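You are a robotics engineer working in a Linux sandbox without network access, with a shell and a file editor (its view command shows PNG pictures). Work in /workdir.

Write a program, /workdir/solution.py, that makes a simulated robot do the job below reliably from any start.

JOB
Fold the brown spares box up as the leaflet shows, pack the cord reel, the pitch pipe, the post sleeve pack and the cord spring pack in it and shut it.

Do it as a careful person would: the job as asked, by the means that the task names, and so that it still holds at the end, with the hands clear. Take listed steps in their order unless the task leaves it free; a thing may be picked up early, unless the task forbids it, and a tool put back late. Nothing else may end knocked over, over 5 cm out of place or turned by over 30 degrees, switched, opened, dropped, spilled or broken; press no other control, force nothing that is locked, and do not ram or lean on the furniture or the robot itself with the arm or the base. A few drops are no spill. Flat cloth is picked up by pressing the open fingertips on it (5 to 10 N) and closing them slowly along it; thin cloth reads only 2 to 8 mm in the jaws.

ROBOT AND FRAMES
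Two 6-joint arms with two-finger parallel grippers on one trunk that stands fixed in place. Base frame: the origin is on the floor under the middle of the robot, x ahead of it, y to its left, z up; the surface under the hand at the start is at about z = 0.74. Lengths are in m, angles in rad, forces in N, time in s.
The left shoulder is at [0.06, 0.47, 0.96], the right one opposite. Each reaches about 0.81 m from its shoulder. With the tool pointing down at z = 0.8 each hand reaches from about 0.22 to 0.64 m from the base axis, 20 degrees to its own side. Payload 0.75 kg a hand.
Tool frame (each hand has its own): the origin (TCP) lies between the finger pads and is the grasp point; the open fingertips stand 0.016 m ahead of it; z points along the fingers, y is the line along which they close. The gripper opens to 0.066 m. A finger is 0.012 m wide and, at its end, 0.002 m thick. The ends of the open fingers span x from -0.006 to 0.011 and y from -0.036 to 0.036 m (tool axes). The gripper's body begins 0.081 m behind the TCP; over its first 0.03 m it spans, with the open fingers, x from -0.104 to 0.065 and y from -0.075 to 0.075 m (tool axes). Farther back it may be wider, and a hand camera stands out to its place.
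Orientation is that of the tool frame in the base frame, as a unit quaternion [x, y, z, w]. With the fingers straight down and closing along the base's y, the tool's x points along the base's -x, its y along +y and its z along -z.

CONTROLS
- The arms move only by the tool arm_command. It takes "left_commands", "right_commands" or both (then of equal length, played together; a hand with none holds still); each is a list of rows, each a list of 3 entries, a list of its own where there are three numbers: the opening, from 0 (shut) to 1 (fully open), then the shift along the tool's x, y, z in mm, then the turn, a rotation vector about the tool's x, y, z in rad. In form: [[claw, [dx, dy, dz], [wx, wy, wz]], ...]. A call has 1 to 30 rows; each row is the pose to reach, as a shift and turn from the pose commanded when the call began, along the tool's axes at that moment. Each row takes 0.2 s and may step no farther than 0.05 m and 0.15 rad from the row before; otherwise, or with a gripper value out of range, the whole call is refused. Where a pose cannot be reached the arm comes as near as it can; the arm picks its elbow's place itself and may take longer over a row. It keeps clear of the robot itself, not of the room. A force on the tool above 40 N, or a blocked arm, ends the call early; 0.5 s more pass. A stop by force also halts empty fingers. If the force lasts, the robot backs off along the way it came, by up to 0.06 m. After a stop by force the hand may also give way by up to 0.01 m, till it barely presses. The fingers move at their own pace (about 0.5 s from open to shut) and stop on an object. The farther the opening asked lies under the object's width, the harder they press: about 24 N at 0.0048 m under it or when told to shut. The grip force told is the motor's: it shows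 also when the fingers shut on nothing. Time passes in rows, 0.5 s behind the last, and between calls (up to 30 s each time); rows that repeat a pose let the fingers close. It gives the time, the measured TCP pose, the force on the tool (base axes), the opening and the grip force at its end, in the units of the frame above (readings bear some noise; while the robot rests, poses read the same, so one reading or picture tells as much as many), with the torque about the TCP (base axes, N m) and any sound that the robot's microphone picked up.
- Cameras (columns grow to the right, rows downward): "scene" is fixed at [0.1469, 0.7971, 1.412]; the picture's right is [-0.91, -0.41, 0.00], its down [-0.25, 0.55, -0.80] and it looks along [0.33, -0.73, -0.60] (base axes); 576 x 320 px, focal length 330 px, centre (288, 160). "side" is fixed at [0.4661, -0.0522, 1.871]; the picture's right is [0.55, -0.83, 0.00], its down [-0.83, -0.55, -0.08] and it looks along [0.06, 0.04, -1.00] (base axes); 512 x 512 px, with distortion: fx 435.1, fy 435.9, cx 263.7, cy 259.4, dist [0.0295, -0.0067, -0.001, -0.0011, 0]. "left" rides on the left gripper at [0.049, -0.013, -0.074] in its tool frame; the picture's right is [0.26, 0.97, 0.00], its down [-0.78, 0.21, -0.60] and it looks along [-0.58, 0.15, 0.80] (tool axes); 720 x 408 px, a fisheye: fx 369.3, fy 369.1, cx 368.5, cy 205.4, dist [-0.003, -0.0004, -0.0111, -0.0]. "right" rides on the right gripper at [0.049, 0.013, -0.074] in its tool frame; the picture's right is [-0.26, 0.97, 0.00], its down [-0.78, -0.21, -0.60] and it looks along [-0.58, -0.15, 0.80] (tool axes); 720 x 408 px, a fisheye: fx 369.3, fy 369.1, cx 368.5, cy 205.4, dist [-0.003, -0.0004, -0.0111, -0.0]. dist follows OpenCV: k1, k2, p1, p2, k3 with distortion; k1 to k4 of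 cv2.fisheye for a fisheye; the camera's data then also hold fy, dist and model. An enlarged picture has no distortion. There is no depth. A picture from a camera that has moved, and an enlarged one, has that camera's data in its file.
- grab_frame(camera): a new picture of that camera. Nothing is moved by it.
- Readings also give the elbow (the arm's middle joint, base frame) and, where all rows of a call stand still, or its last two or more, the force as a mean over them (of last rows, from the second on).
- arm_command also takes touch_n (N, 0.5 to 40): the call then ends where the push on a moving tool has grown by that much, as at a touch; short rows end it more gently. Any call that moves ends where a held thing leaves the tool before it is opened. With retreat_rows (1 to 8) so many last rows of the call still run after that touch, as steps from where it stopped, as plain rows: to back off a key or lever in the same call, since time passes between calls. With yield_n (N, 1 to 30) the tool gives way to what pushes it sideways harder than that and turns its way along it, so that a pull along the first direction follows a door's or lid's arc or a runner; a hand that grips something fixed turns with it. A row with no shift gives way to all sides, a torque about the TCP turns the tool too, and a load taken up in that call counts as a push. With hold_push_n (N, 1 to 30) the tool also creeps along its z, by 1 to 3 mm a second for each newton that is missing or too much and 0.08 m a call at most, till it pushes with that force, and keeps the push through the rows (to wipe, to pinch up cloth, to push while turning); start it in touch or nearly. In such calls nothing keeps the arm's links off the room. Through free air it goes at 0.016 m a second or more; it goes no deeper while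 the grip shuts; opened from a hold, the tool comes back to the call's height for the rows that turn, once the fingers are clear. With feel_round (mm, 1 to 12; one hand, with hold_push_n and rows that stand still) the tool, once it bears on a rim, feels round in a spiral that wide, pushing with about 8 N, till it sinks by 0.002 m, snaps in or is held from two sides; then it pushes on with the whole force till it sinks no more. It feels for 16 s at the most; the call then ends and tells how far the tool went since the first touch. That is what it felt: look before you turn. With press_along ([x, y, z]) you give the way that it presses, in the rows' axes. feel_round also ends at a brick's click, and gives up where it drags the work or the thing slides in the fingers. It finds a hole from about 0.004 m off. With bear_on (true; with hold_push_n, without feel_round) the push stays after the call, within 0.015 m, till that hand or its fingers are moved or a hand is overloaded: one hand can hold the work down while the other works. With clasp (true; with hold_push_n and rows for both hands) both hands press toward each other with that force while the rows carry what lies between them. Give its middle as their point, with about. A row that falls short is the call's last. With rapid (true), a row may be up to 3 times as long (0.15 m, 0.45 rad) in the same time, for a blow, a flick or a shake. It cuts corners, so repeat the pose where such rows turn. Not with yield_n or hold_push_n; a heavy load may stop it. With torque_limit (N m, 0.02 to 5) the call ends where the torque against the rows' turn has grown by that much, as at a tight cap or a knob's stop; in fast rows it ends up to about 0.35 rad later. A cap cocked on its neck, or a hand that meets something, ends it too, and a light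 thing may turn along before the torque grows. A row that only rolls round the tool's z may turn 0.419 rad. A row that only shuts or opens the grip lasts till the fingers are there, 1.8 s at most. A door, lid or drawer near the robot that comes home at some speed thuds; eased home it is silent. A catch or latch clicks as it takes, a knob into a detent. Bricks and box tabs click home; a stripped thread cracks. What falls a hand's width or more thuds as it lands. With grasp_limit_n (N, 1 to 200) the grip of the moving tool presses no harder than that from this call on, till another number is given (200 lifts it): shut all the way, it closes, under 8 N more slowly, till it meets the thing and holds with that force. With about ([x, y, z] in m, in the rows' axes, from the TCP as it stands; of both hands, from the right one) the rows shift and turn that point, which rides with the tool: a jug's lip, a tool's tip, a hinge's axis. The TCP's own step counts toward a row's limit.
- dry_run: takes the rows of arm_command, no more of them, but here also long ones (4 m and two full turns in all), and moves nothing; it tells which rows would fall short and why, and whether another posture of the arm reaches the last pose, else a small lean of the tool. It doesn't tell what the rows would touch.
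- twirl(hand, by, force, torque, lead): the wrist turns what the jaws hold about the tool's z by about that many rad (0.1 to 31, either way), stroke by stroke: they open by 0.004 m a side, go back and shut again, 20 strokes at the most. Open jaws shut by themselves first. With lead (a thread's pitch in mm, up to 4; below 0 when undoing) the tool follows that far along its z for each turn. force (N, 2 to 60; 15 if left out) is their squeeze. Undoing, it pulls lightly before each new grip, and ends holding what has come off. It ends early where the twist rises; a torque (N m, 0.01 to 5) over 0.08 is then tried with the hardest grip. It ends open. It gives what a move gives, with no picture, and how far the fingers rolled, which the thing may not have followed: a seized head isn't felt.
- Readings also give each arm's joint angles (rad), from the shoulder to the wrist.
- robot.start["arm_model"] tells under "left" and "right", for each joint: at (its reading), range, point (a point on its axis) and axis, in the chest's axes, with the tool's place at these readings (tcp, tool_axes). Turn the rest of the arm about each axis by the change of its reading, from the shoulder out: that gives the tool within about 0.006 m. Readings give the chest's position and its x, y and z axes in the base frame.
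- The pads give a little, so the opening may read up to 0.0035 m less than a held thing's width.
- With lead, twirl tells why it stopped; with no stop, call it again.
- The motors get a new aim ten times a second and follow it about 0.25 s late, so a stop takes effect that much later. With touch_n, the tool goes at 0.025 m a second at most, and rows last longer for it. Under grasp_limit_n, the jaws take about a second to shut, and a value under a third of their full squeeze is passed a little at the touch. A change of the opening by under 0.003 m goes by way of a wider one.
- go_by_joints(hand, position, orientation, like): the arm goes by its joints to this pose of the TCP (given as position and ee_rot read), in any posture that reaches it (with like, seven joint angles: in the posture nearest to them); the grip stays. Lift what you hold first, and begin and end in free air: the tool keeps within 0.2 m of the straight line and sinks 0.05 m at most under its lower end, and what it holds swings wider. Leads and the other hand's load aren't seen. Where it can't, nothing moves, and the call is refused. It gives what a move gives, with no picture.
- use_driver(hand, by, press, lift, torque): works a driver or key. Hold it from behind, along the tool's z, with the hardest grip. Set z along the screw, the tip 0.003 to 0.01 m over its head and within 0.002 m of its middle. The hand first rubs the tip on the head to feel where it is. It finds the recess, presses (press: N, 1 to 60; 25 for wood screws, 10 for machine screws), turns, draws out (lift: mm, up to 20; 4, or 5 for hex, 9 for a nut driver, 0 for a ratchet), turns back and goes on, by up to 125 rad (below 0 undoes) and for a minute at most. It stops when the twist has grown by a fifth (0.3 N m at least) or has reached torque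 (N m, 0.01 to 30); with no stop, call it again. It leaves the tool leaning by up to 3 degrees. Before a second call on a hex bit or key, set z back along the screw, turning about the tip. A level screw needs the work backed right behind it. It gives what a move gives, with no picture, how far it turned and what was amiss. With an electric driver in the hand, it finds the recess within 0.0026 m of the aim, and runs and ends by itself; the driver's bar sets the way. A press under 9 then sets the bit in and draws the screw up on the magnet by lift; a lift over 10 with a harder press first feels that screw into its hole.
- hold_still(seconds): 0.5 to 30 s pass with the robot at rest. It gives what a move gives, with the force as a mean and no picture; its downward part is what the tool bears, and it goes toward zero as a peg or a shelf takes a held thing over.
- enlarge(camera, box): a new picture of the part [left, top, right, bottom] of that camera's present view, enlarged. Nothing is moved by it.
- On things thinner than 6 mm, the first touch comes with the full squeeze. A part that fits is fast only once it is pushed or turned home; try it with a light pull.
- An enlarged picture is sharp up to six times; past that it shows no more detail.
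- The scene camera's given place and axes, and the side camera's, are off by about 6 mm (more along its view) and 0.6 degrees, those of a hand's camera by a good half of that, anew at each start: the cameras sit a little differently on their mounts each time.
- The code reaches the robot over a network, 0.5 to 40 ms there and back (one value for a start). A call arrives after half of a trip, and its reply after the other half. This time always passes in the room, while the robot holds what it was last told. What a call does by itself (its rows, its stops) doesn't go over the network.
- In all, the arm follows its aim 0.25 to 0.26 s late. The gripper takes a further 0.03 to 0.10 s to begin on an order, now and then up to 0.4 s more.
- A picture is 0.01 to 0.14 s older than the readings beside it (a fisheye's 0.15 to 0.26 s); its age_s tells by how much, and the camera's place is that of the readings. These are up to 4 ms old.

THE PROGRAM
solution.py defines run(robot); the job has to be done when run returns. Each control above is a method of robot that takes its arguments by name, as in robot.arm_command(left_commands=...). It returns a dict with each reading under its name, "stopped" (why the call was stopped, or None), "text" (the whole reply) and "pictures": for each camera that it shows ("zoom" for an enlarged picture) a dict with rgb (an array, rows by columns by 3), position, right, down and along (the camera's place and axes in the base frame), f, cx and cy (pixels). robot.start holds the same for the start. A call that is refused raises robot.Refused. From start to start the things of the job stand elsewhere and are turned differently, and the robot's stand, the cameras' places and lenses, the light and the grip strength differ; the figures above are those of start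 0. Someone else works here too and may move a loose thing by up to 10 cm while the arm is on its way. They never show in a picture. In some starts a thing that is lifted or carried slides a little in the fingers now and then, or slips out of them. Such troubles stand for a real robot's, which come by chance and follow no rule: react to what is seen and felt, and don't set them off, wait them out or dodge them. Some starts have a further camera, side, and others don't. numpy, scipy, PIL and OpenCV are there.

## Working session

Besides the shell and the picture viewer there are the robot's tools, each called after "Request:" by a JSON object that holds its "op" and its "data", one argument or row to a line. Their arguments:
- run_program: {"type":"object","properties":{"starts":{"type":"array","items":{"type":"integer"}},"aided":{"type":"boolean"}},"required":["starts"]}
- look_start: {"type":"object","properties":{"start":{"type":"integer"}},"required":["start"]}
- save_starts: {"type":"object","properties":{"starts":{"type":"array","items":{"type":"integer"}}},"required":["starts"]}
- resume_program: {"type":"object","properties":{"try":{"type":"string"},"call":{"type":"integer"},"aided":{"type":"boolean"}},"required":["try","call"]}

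Start 0 reads:
clock: 0.0
left_position: [0.3379, 0.1048, 1.0399]
left_ee_rot: [0.001, 1.0, 0.006, -0.005]
left_contact_force: [0.3, 0.0, 0.4]
left_ft_torque: [0.04, -0.02, 0.02]
left_grip_width: 0.0659
left_finger_force: 0.1
left_joint angles: [0.92, 0.365, 0.0, 1.138, 0.002, 1.655, 0.916]
left_elbow: [0.159, 0.341, 1.2188]
right_position: [0.4514, -0.2933, 0.9836]
right_ee_rot: [-0.001, 1.0, -0.003, -0.005]
right_contact_force: [-0.3, 0.5, -0.1]
right_ft_torque: [0.02, -0.01, 0.04]
right_grip_width: 0.0659
right_finger_force: 0.1
right_joint angles: [0.424, 0.265, 0.0, 1.475, 0.0, 1.414, 0.422]
right_elbow: [0.1839, -0.4141, 1.2342]
chest position: [0.0001, -0.0001, 0.9599]
chest axes: [[1.0, 0.0, 0.0], [0.0, 1.0, 0.0], [0.0, 0.0, 1.0]]
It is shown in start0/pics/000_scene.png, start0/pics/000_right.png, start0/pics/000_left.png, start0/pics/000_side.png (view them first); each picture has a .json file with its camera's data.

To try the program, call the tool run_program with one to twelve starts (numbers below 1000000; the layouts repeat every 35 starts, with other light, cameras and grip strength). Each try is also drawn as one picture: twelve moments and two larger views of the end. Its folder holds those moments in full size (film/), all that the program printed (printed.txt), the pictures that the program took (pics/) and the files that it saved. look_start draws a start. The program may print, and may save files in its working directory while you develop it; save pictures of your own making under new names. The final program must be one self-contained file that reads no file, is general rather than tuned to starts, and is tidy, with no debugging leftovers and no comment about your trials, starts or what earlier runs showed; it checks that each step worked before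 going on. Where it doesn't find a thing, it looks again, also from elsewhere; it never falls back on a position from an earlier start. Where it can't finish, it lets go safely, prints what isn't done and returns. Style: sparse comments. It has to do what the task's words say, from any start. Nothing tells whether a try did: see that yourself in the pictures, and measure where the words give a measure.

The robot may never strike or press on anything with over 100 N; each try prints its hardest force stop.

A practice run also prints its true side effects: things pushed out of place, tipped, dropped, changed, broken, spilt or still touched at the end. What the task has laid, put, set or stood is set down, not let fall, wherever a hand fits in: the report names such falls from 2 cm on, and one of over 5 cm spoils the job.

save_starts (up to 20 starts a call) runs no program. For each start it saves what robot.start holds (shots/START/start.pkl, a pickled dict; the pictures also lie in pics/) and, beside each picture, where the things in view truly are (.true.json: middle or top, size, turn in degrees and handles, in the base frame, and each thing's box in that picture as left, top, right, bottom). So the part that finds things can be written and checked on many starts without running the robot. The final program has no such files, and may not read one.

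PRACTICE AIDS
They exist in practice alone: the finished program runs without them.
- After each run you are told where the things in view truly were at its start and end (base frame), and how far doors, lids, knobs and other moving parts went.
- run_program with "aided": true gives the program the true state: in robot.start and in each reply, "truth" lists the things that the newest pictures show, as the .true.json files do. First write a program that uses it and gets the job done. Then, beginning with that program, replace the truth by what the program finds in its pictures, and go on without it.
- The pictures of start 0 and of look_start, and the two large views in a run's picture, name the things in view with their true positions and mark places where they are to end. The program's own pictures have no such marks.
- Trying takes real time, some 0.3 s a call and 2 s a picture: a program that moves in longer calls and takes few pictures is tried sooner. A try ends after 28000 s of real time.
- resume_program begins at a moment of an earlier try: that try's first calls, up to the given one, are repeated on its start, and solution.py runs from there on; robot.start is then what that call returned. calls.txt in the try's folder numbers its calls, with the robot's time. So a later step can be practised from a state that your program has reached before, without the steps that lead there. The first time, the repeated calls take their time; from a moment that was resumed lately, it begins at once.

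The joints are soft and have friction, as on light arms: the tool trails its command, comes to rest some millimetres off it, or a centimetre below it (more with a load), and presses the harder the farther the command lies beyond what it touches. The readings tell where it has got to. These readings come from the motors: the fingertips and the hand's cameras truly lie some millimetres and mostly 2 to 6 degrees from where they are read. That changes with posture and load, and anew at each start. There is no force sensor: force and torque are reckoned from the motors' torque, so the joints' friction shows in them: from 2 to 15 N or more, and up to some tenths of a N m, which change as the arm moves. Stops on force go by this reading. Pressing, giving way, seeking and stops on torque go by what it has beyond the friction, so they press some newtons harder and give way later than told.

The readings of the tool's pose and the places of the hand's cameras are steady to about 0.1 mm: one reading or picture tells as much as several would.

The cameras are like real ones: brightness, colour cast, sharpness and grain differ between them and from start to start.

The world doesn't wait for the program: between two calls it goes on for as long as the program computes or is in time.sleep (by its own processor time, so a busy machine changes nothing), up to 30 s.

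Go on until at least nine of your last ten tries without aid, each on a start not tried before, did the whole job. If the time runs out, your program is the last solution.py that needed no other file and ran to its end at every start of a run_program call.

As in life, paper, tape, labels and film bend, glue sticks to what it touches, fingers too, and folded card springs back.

```bash
cd /workdir; ls -laR . | head -60; for f in start0/pics/*.json; do echo $f; cat $f; echo; done; nproc; free -g; python3 -V
```

```text
.:
total 16
drwxr-xr-x  4 agent agent 4096 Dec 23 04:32 .
drwxr-xr-x 22 root  root  4096 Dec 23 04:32 ..
drwxr-xr-x  2 agent agent 4096 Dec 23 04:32 pics
drwxr-xr-x  3 agent agent 4096 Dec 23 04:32 start0

./pics:
total 8
drwxr-xr-x 2 agent agent 4096 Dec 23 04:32 .
drwxr-xr-x 4 agent agent 4096 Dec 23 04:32 ..

./start0:
total 12
drwxr-xr-x 3 agent agent 4096 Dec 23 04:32 .
drwxr-xr-x 4 agent agent 4096 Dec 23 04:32 ..
drwxr-xr-x 2 agent agent 4096 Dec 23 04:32 pics

./start0/pics:
total 1444
drwxr-xr-x 2 agent agent   4096 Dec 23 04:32 .
drwxr-xr-x 3 agent agent   4096 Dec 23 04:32 ..
-rw-r--r-- 1 agent agent    272 Jan  1  1970 000_left.json
-rw-r--r-- 1 agent agent 364459 Jan  1  1970 000_left.png
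-rw-r--r-- 1 agent agent    274 Jan  1  1970 000_right.json
-rw-r--r-- 1 agent agent 399046 Jan  1  1970 000_right.png
-rw-r--r-- 1 agent agent    197 Jan  1  1970 000_scene.json
-rw-r--r-- 1 agent agent 267883 Jan  1  1970 000_scene.png
-rw-r--r-- 1 agent agent    275 Jan  1  1970 000_side.json
-rw-r--r-- 1 agent agent 415993 Jan  1  1970 000_side.png
start0/pics/000_left.json
{"position": [0.2902, 0.0911, 1.1145], "right": [-0.2535, 0.9672, 0.0143], "down": [0.7829, 0.1964, 0.5904], "along": [0.5683, 0.1608, -0.807], "f": 369.3, "cx": 368.5, "cy": 205.4, "fy": 369.1, "dist": [-0.003, -0.0004, -0.0111, -0.0], "model": "fisheye", "age_s": 0.245}
start0/pics/000_right.json
{"position": [0.4041, -0.2793, 1.0587], "right": [0.2551, 0.9669, -0.0072], "down": [0.7824, -0.202, 0.5892], "along": [0.5682, -0.1559, -0.808], "f": 369.3, "cx": 368.5, "cy": 205.4, "fy": 369.1, "dist": [-0.003, -0.0004, -0.0111, -0.0], "model": "fisheye", "age_s": 0.176}
start0/pics/000_scene.json
{"position": [0.1469, 0.7971, 1.412], "right": [-0.9117, -0.4108, 0.0], "down": [-0.2483, 0.551, -0.7967], "along": [0.3273, -0.7264, -0.6043], "f": 330.5, "cx": 288.0, "cy": 160.0, "age_s": 0.091}
start0/pics/000_side.json
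{"position": [0.4661, -0.0522, 1.871], "right": [0.5521, -0.8338, 0.0], "down": [-0.8314, -0.5505, -0.0764], "along": [0.0637, 0.0422, -0.9971], "f": 435.1, "cx": 263.7, "cy": 259.4, "fy": 435.9, "dist": [0.0295, -0.0067, -0.001, -0.0011, 0], "model": "radial", "age_s": 0.1}
2
               total        used        free      shared  buff/cache   available
Mem:               3           0           3           0           0           3
Swap:              0           0           0
Python 3.13.15
```

View /workdir/start0/pics/000_scene.png

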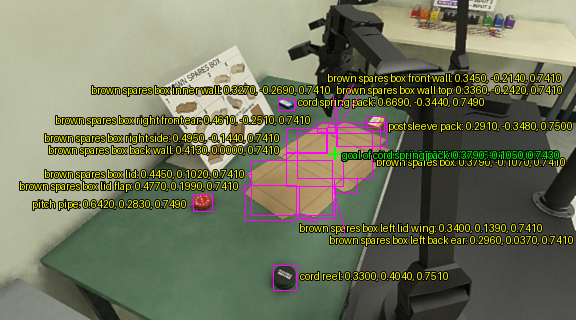

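View /workdir/start0/pics/000_right.png

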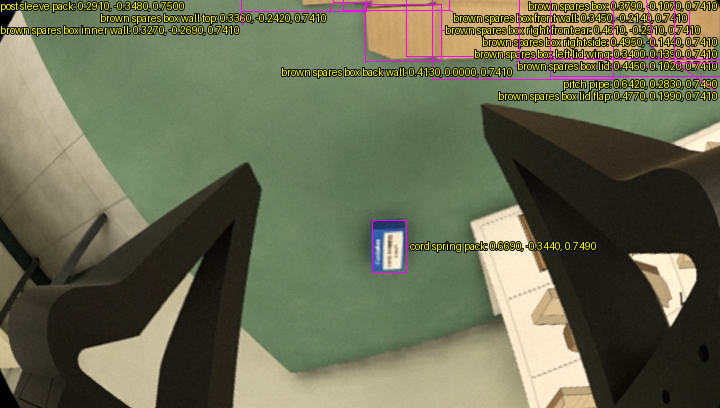

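View /workdir/start0/pics/000_left.png

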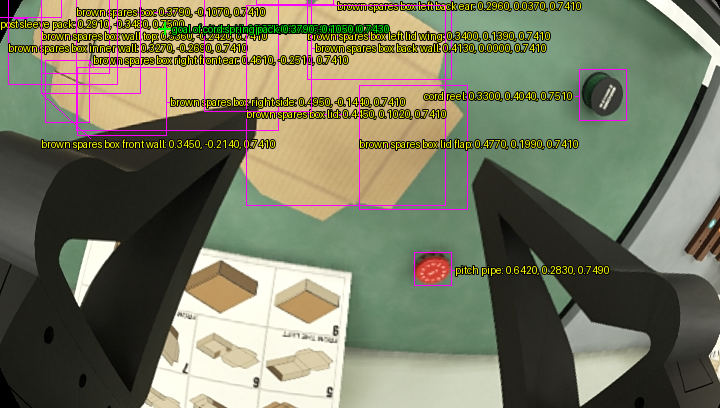

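View /workdir/start0/pics/000_side.png

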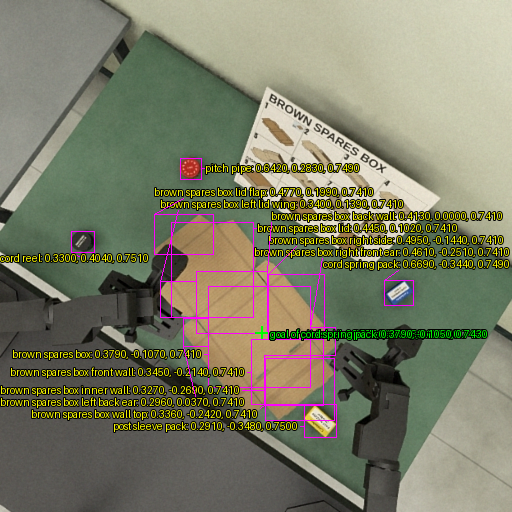

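Request:
{"op": "save_starts", "data": {
  "starts": [0,1,2,3,4,5,6,7,8,9,10,11,12,13,14,15,16,17,18,19]
}}

```text
shots/0: start.pkl, pics/000_scene.true.json, pics/000_right.true.json, pics/000_left.true.json, pics/000_side.true.json
shots/1: start.pkl, pics/000_scene.true.json, pics/000_right.true.json, pics/000_left.true.json, pics/000_side.true.json
shots/2: start.pkl, pics/000_scene.true.json, pics/000_right.true.json, pics/000_left.true.json, pics/000_side.true.json
shots/3: start.pkl, pics/000_scene.true.json, pics/000_right.true.json, pics/000_left.true.json, pics/000_side.true.json
shots/4: start.pkl, pics/000_scene.true.json, pics/000_right.true.json, pics/000_left.true.json, pics/000_side.true.json
shots/5: start.pkl, pics/000_scene.true.json, pics/000_right.true.json, pics/000_left.true.json, pics/000_side.true.json
shots/6: start.pkl, pics/000_scene.true.json, pics/000_right.true.json, pics/000_left.true.json, pics/000_side.true.json
shots/7: start.pkl, pics/000_scene.true.json, pics/000_right.true.json, pics/000_left.true.json, pics/000_side.true.json
shots/8: start.pkl, pics/000_scene.true.json, pics/000_right.true.json, pics/000_left.true.json, pics/000_side.true.json
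shots/9: start.pkl, pics/000_scene.true.json, pics/000_right.true.json, pics/000_left.true.json, pics/000_side.true.json
shots/10: start.pkl, pics/000_scene.true.json, pics/000_right.true.json, pics/000_left.true.json, pics/000_side.true.json
shots/11: start.pkl, pics/000_scene.true.json, pics/000_right.true.json, pics/000_left.true.json, pics/000_side.true.json
shots/12: start.pkl, pics/000_scene.true.json, pics/000_right.true.json, pics/000_left.true.json, pics/000_side.true.json
shots/13: start.pkl, pics/000_scene.true.json, pics/000_right.true.json, pics/000_left.true.json, pics/000_side.true.json
shots/14: start.pkl, pics/000_scene.true.json, pics/000_right.true.json, pics/000_left.true.json, pics/000_side.true.json
shots/15: start.pkl, pics/000_scene.true.json, pics/000_right.true.json, pics/000_left.true.json, pics/000_side.true.json
shots/16: start.pkl, pics/000_scene.true.json, pics/000_right.true.json, pics/000_left.true.json, pics/000_side.true.json
shots/17: start.pkl, pics/000_scene.true.json, pics/000_right.true.json, pics/000_left.true.json, pics/000_side.true.json
shots/18: start.pkl, pics/000_scene.true.json, pics/000_right.true.json, pics/000_left.true.json, pics/000_side.true.json
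shots/19: start.pkl, pics/000_scene.true.json, pics/000_right.true.json, pics/000_left.true.json, pics/000_side.true.json
```

Request:
{"op": "save_starts", "data": {
  "starts": [20,21,22,23,24,25,26,27,28,29,30,31,32,33,34]
}}

```text
shots/20: start.pkl, pics/000_scene.true.json, pics/000_right.true.json, pics/000_left.true.json, pics/000_side.true.json
shots/21: start.pkl, pics/000_scene.true.json, pics/000_right.true.json, pics/000_left.true.json, pics/000_side.true.json
shots/22: start.pkl, pics/000_scene.true.json, pics/000_right.true.json, pics/000_left.true.json, pics/000_side.true.json
shots/23: start.pkl, pics/000_scene.true.json, pics/000_right.true.json, pics/000_left.true.json, pics/000_side.true.json
shots/24: start.pkl, pics/000_scene.true.json, pics/000_right.true.json, pics/000_left.true.json, pics/000_side.true.json
shots/25: start.pkl, pics/000_scene.true.json, pics/000_right.true.json, pics/000_left.true.json, pics/000_side.true.json
shots/26: start.pkl, pics/000_scene.true.json, pics/000_right.true.json, pics/000_left.true.json, pics/000_side.true.json
shots/27: start.pkl, pics/000_scene.true.json, pics/000_right.true.json, pics/000_left.true.json, pics/000_side.true.json
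shots/28: start.pkl, pics/000_scene.true.json, pics/000_right.true.json, pics/000_left.true.json, pics/000_side.true.json
shots/29: start.pkl, pics/000_scene.true.json, pics/000_right.true.json, pics/000_left.true.json, pics/000_side.true.json
shots/30: start.pkl, pics/000_scene.true.json, pics/000_right.true.json, pics/000_left.true.json, pics/000_side.true.json
shots/31: start.pkl, pics/000_scene.true.json, pics/000_right.true.json, pics/000_left.true.json, pics/000_side.true.json
shots/32: start.pkl, pics/000_scene.true.json, pics/000_right.true.json, pics/000_left.true.json, pics/000_side.true.json
shots/33: start.pkl, pics/000_scene.true.json, pics/000_right.true.json, pics/000_left.true.json, pics/000_side.true.json
shots/34: start.pkl, pics/000_scene.true.json, pics/000_right.true.json, pics/000_left.true.json, pics/000_side.true.json
```

```bash
cd /workdir; ls shots/0 shots/0/pics; cat shots/0/pics/000_side.true.json; python3 -c "
import pickle
d=pickle.load(open('shots/0/start.pkl','rb'))
for k,v in d.items():
    if k=='pictures':
        for c,p in v.items(): print(c,{a:(b.shape if hasattr(b,'shape') and b.ndim>1 else b) for a,b in p.items()})
    else: print(k,repr(v))
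"; pip list 2>/dev/null
```

```text
shots/0:
pics
start.pkl

shots/0/pics:
000_left.json
000_left.png
000_left.true.json
000_right.json
000_right.png
000_right.true.json
000_scene.json
000_scene.png
000_scene.true.json
000_side.json
000_side.png
000_side.true.json
{"time_s": 0.0, "things": [{"name": "brown spares box", "centre": [0.379, -0.107, 0.741], "size": [0.193, 0.173, 0.003], "yaw": -18.0, "tilt": 0, "foot_top_z": [0.74, 0.743], "box": [208, 286, 310, 387]}, {"name": "cord reel", "centre": [0.33, 0.404, 0.751], "size": [0.05, 0.05, 0.022], "yaw": -4.0, "tilt": 0, "foot_top_z": [0.74, 0.762], "box": [71, 231, 94, 252]}, {"name": "brown spares box inside", "top": [0.379, -0.105, 0.743], "size": [0.166, 0.136], "yaw": -18.0}, {"name": "pitch pipe", "centre": [0.642, 0.283, 0.749], "size": [0.053, 0.053, 0.018], "yaw": -42.0, "tilt": 0, "foot_top_z": [0.74, 0.758], "box": [180, 158, 201, 179]}, {"name": "post sleeve pack", "centre": [0.291, -0.348, 0.75], "size": [0.07, 0.042, 0.02], "yaw": 83.0, "tilt": 0, "foot_top_z": [0.74, 0.76], "box": [304, 404, 336, 437]}, {"name": "cord spring pack", "centre": [0.669, -0.344, 0.749], "size": [0.062, 0.036, 0.018], "yaw": 159.0, "tilt": 0, "foot_top_z": [0.74, 0.758], "box": [384, 280, 413, 305]}, {"name": "brown spares box right front ear", "centre": [0.461, -0.251, 0.741], "handles": [[0.45, -0.272, 0.741]], "moves": "turns", "axis": [-0.95, 0.3, 0.0], "pivot": [0.47, -0.224, 0.741], "now": -0.0, "shut_open": [90.0, 0.0], "box": [310, 327, 335, 355]}, {"name": "brown spares box wall top", "centre": [0.336, -0.242, 0.741], "moves": "turns", "axis": [-0.95, 0.3, 0.0], "pivot": [0.337, -0.238, 0.741], "now": -0.0, "shut_open": [90.0, 0.0], "box": [264, 355, 323, 405]}, {"name": "brown spares box inner wall", "centre": [0.327,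 -0.269, 0.741], "handles": [[0.322, -0.285, 0.741]], "moves": "turns", "axis": [-0.95, 0.3, 0.0], "pivot": [0.335, -0.245, 0.741], "now": -0.0, "shut_open": [90.0, 0.0], "box": [265, 358, 334, 420]}, {"name": "brown spares box front wall", "centre": [0.345, -0.214, 0.741], "moves": "turns", "axis": [-0.95, 0.3, 0.0], "pivot": [0.352, -0.19, 0.741], "now": -0.0, "shut_open": [90.0, 0.0], "box": [251, 339, 323, 404]}, {"name": "brown spares box right side", "centre": [0.495, -0.144, 0.741], "moves": "turns", "axis": [-0.3, -0.95, 0.0], "pivot": [0.471, -0.136, 0.741], "now": 0.0, "shut_open": [90.0, 0.0], "box": [268, 274, 324, 338]}, {"name": "brown spares box left lid wing", "centre": [0.34, 0.139, 0.741], "handles": [[0.329, 0.155, 0.741]], "moves": "turns", "axis": [0.3, 0.95, 0.0], "pivot": [0.358, 0.13, 0.741], "now": 0.0, "shut_open": [90.0, 0.0], "box": [160, 281, 196, 317]}, {"name": "brown spares box left back ear", "centre": [0.296, 0.037, 0.741], "handles": [[0.313, 0.054, 0.741]], "moves": "turns", "axis": [0.95, -0.3, 0.0], "pivot": [0.287, 0.01, 0.741], "now": 0.0, "shut_open": [90.0, 0.0], "box": [183, 318, 208, 346]}, {"name": "brown spares box lid", "centre": [0.445, 0.102, 0.741], "moves": "turns", "axis": [0.95, -0.3, 0.0], "pivot": [0.421, 0.024, 0.741], "now": 0.0, "shut_open": [90.0, 0.0], "box": [171, 222, 253, 317]}, {"name": "brown spares box back wall", "centre": [0.413, 0.0, 0.741], "moves": "turns", "axis": [0.95, -0.3, 0.0], "pivot": [0.405, -0.025, 0.741], "now": -0.0, "shut_open": [90.0, 0.0], "box": [196, 271, 267, 333]}, {"name": "brown spares box lid flap", "centre": [0.477, 0.199, 0.741], "handles": [[0.481, 0.213, 0.741]], "moves": "turns", "axis": [0.95, -0.3, 0.0], "pivot": [0.47, 0.179, 0.741], "now": 0.0, "shut_open": [90.0, 0.0],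 "box": [154, 214, 213, 254]}]}stopped None
text 'clock: 0.0\nleft_position: [0.3379, 0.1048, 1.0399]\nleft_ee_rot: [0.001, 1.0, 0.006, -0.005]\nleft_contact_force: [0.3, 0.0, 0.4]\nleft_ft_torque: [0.04, -0.02, 0.02]\nleft_grip_width: 0.0659\nleft_finger_force: 0.1\nleft_joint angles: [0.92, 0.365, 0.0, 1.138, 0.002, 1.655, 0.916]\nleft_elbow: [0.159, 0.341, 1.2188]\nright_position: [0.4514, -0.2933, 0.9836]\nright_ee_rot: [-0.001, 1.0, -0.003, -0.005]\nright_contact_force: [-0.3, 0.5, -0.1]\nright_ft_torque: [0.02, -0.01, 0.04]\nright_grip_width: 0.0659\nright_finger_force: 0.1\nright_joint angles: [0.424, 0.265, 0.0, 1.475, 0.0, 1.414, 0.422]\nright_elbow: [0.1839, -0.4141, 1.2342]\nchest position: [0.0001, -0.0001, 0.9599]\nchest axes: [[1.0, 0.0, 0.0], [0.0, 1.0, 0.0], [0.0, 0.0, 1.0]]'
clock 0.0
left_position [0.3379, 0.1048, 1.0399]
left_ee_rot [0.001, 1.0, 0.006, -0.005]
left_contact_force [0.3, 0.0, 0.4]
left_ft_torque [0.04, -0.02, 0.02]
left_grip_width 0.0659
left_finger_force 0.1
left_joint angles [0.92, 0.365, 0.0, 1.138, 0.002, 1.655, 0.916]
left_elbow [0.159, 0.341, 1.2188]
right_position [0.4514, -0.2933, 0.9836]
right_ee_rot [-0.001, 1.0, -0.003, -0.005]
right_contact_force [-0.3, 0.5, -0.1]
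right_ft_torque [0.02, -0.01, 0.04]
right_grip_width 0.0659
right_finger_force 0.1
right_joint angles [0.424, 0.265, 0.0, 1.475, 0.0, 1.414, 0.422]
right_elbow [0.1839, -0.4141, 1.2342]
chest position [0.0001, -0.0001, 0.9599]
chest axes [[1.0, 0.0, 0.0], [0.0, 1.0, 0.0], [0.0, 0.0, 1.0]]
scene {'position': array([0.1469, 0.7971, 1.412 ]), 'right': array([-0.9117, -0.4108,  0.    ]), 'down': array([-0.2483,  0.551 , -0.7967]), 'along': array([ 0.3273, -0.7264, -0.6043]), 'f': 330.5, 'cx': 288.0, 'cy': 160.0, 'age_s': 0.091, 'rgb': (320, 576, 3)}
right {'position': array([ 0.4041, -0.2793,  1.0587]), 'right': array([ 0.2551,  0.9669, -0.0072]), 'down': array([ 0.7824, -0.202 ,  0.5892]), 'along': array([ 0.5682, -0.1559, -0.808 ]), 'f': 369.3, 'cx': 368.5, 'cy': 205.4, 'fy': 369.1, 'dist': array([-0.003 , -0.0004, -0.0111, -0.    ]), 'model': 'fisheye', 'age_s': 0.176, 'rgb': (408, 720, 3)}
left {'position': array([0.2902, 0.0911, 1.1145]), 'right': array([-0.2535,  0.9672,  0.0143]), 'down': array([0.7829, 0.1964, 0.5904]), 'along': array([ 0.5683,  0.1608, -0.807 ]), 'f': 369.3, 'cx': 368.5, 'cy': 205.4, 'fy': 369.1, 'dist': array([-0.003 , -0.0004, -0.0111, -0.    ]), 'model': 'fisheye', 'age_s': 0.245, 'rgb': (408, 720, 3)}
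side {'position': array([ 0.4661, -0.0522,  1.871 ]), 'right': array([ 0.5521, -0.8338,  0.    ]), 'down': array([-0.8314, -0.5505, -0.0764]), 'along': array([ 0.0637,  0.0422, -0.9971]), 'f': 435.1, 'cx': 263.7, 'cy': 259.4, 'fy': 435.9, 'dist': array([ 0.0295, -0.0067, -0.001 , -0.0011,  0.    ]), 'model': 'radial', 'age_s': 0.1, 'rgb': (512, 512, 3)}
arm_model {'left': {'at': [0.91944, 0.3646, 0.00017, 1.13795, 0.00209, 1.65492, 0.91717], 'range': [[-3.05433, 3.05433], [-1.81514, 1.22173], [0.0, 0.0], [0.03491, 3.10669], [-3.05433, 3.05433], [-1.8326, 2.19911], [-3.05433, 3.05433]], 'point': [[0.06, 0.47, -0.048], [0.06, 0.47, 0.0], [0.06, 0.47, 0.0], [0.1586, 0.3407, 0.2591], [0.2795, 0.182, 0.2727], [0.34, 0.1026, 0.2795], [0.3388, 0.1038, 0.1748]], 'axis': [[0.0, 0.0, -1.0], [0.7953, 0.6062, 0.0], [0.0, 0.0, 0.0], [0.7953, 0.6062, 0.0], [-0.6048, 0.7935, -0.0682], [0.7954, 0.6061, -0.002], [0.0113, -0.0114, 0.9999]], 'slides': [False, False, False, False, False, False, False], 'tcp': [0.3378, 0.1049, 0.0798], 'tool_axes': [[-0.9999, 0.0017, 0.0105], [0.0018, 0.9999, 0.0114], [-0.0105, 0.0114, -0.9999]]}, 'right': {'at': [0.42394, 0.26512, 0.0, 1.47463, 0.0, 1.41389, 0.42185], 'range': [[-3.05433, 3.05433], [-1.81514, 1.22173], [0.0, 0.0], [0.03491, 3.10669], [-3.05433, 3.05433], [-1.8326, 2.19911], [-3.05433, 3.05433]], 'point': [[0.06, -0.47, -0.0481], [0.06, -0.47, 0.0], [0.06, -0.47, 0.0], [0.184, -0.414, 0.2739], [0.3637, -0.3329, 0.2403], [0.4536, -0.2923, 0.2235], [0.4524, -0.2929, 0.1187]], 'axis': [[0.0, 0.0, 1.0], [-0.4114, 0.9114, 0.0], [0.0, 0.0, 0.0], [-0.4114, 0.9114, 0.0], [0.8985, 0.4056, -0.1681], [-0.4114, 0.9114, 0.0], [-0.011, -0.0049, -0.9999]], 'slides': [False, False, False, False, False, False, False], 'tcp': [0.4515, -0.2933, 0.0237], 'tool_axes':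 [[-0.9999, -0.0014, 0.0102], [-0.0014, 1.0, -0.0049], [-0.0102, -0.0049, -0.9999]]}}
```

```bash
cd /workdir; cat > montage.py <<'E'
import sys,cv2,numpy as np
def mont(ims,cols,scale=1.0,labels=None):
    ims=[cv2.resize(i,None,fx=scale,fy=scale,interpolation=cv2.INTER_AREA if scale<1 else cv2.INTER_CUBIC) for i in ims]
    h=max(i.shape[0] for i in ims); w=max(i.shape[1] for i in ims)
    rows=(len(ims)+cols-1)//cols
    out=np.zeros((rows*h,cols*w,3),np.uint8)
    for k,i in enumerate(ims):
        r,c=divmod(k,cols); out[r*h:r*h+i.shape[0],c*w:c*w+i.shape[1]]=i
        if labels: cv2.putText(out,str(labels[k]),(c*w+3,r*h+14),0,0.5,(0,255,255),1)
    return out
if __name__=='__main__':
    out,cols,scale=sys.argv[1],int(sys.argv[2]),float(sys.argv[3]); fs=sys.argv[4:]
    cv2.imwrite(out,mont([cv2.imread(f) for f in fs],cols,scale,[f[-28:] for f in fs]))
E
mkdir -p v; python3 montage.py v/m.png 4 0.8 $(for i in $(seq 0 19); do echo shots/$i/pics/000_scene.png; done); python3 montage.py v/m2.png 4 0.8 $(for i in $(seq 0 15); do echo shots/$i/pics/000_side.png; done); python3 -c "
import importlib
for m in 'numpy scipy cv2 PIL matplotlib mujoco torch sklearn skimage numba'.split():
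    try: print(m, importlib.import_module(m).__version__)
    except Exception as e: print(m,'no')
"
```

```text
numpy 2.3.5
scipy 1.16.1
cv2 4.12.0
PIL 12.3.0
matplotlib no
mujoco 3.10.0
torch no
sklearn no
skimage no
numba no
```

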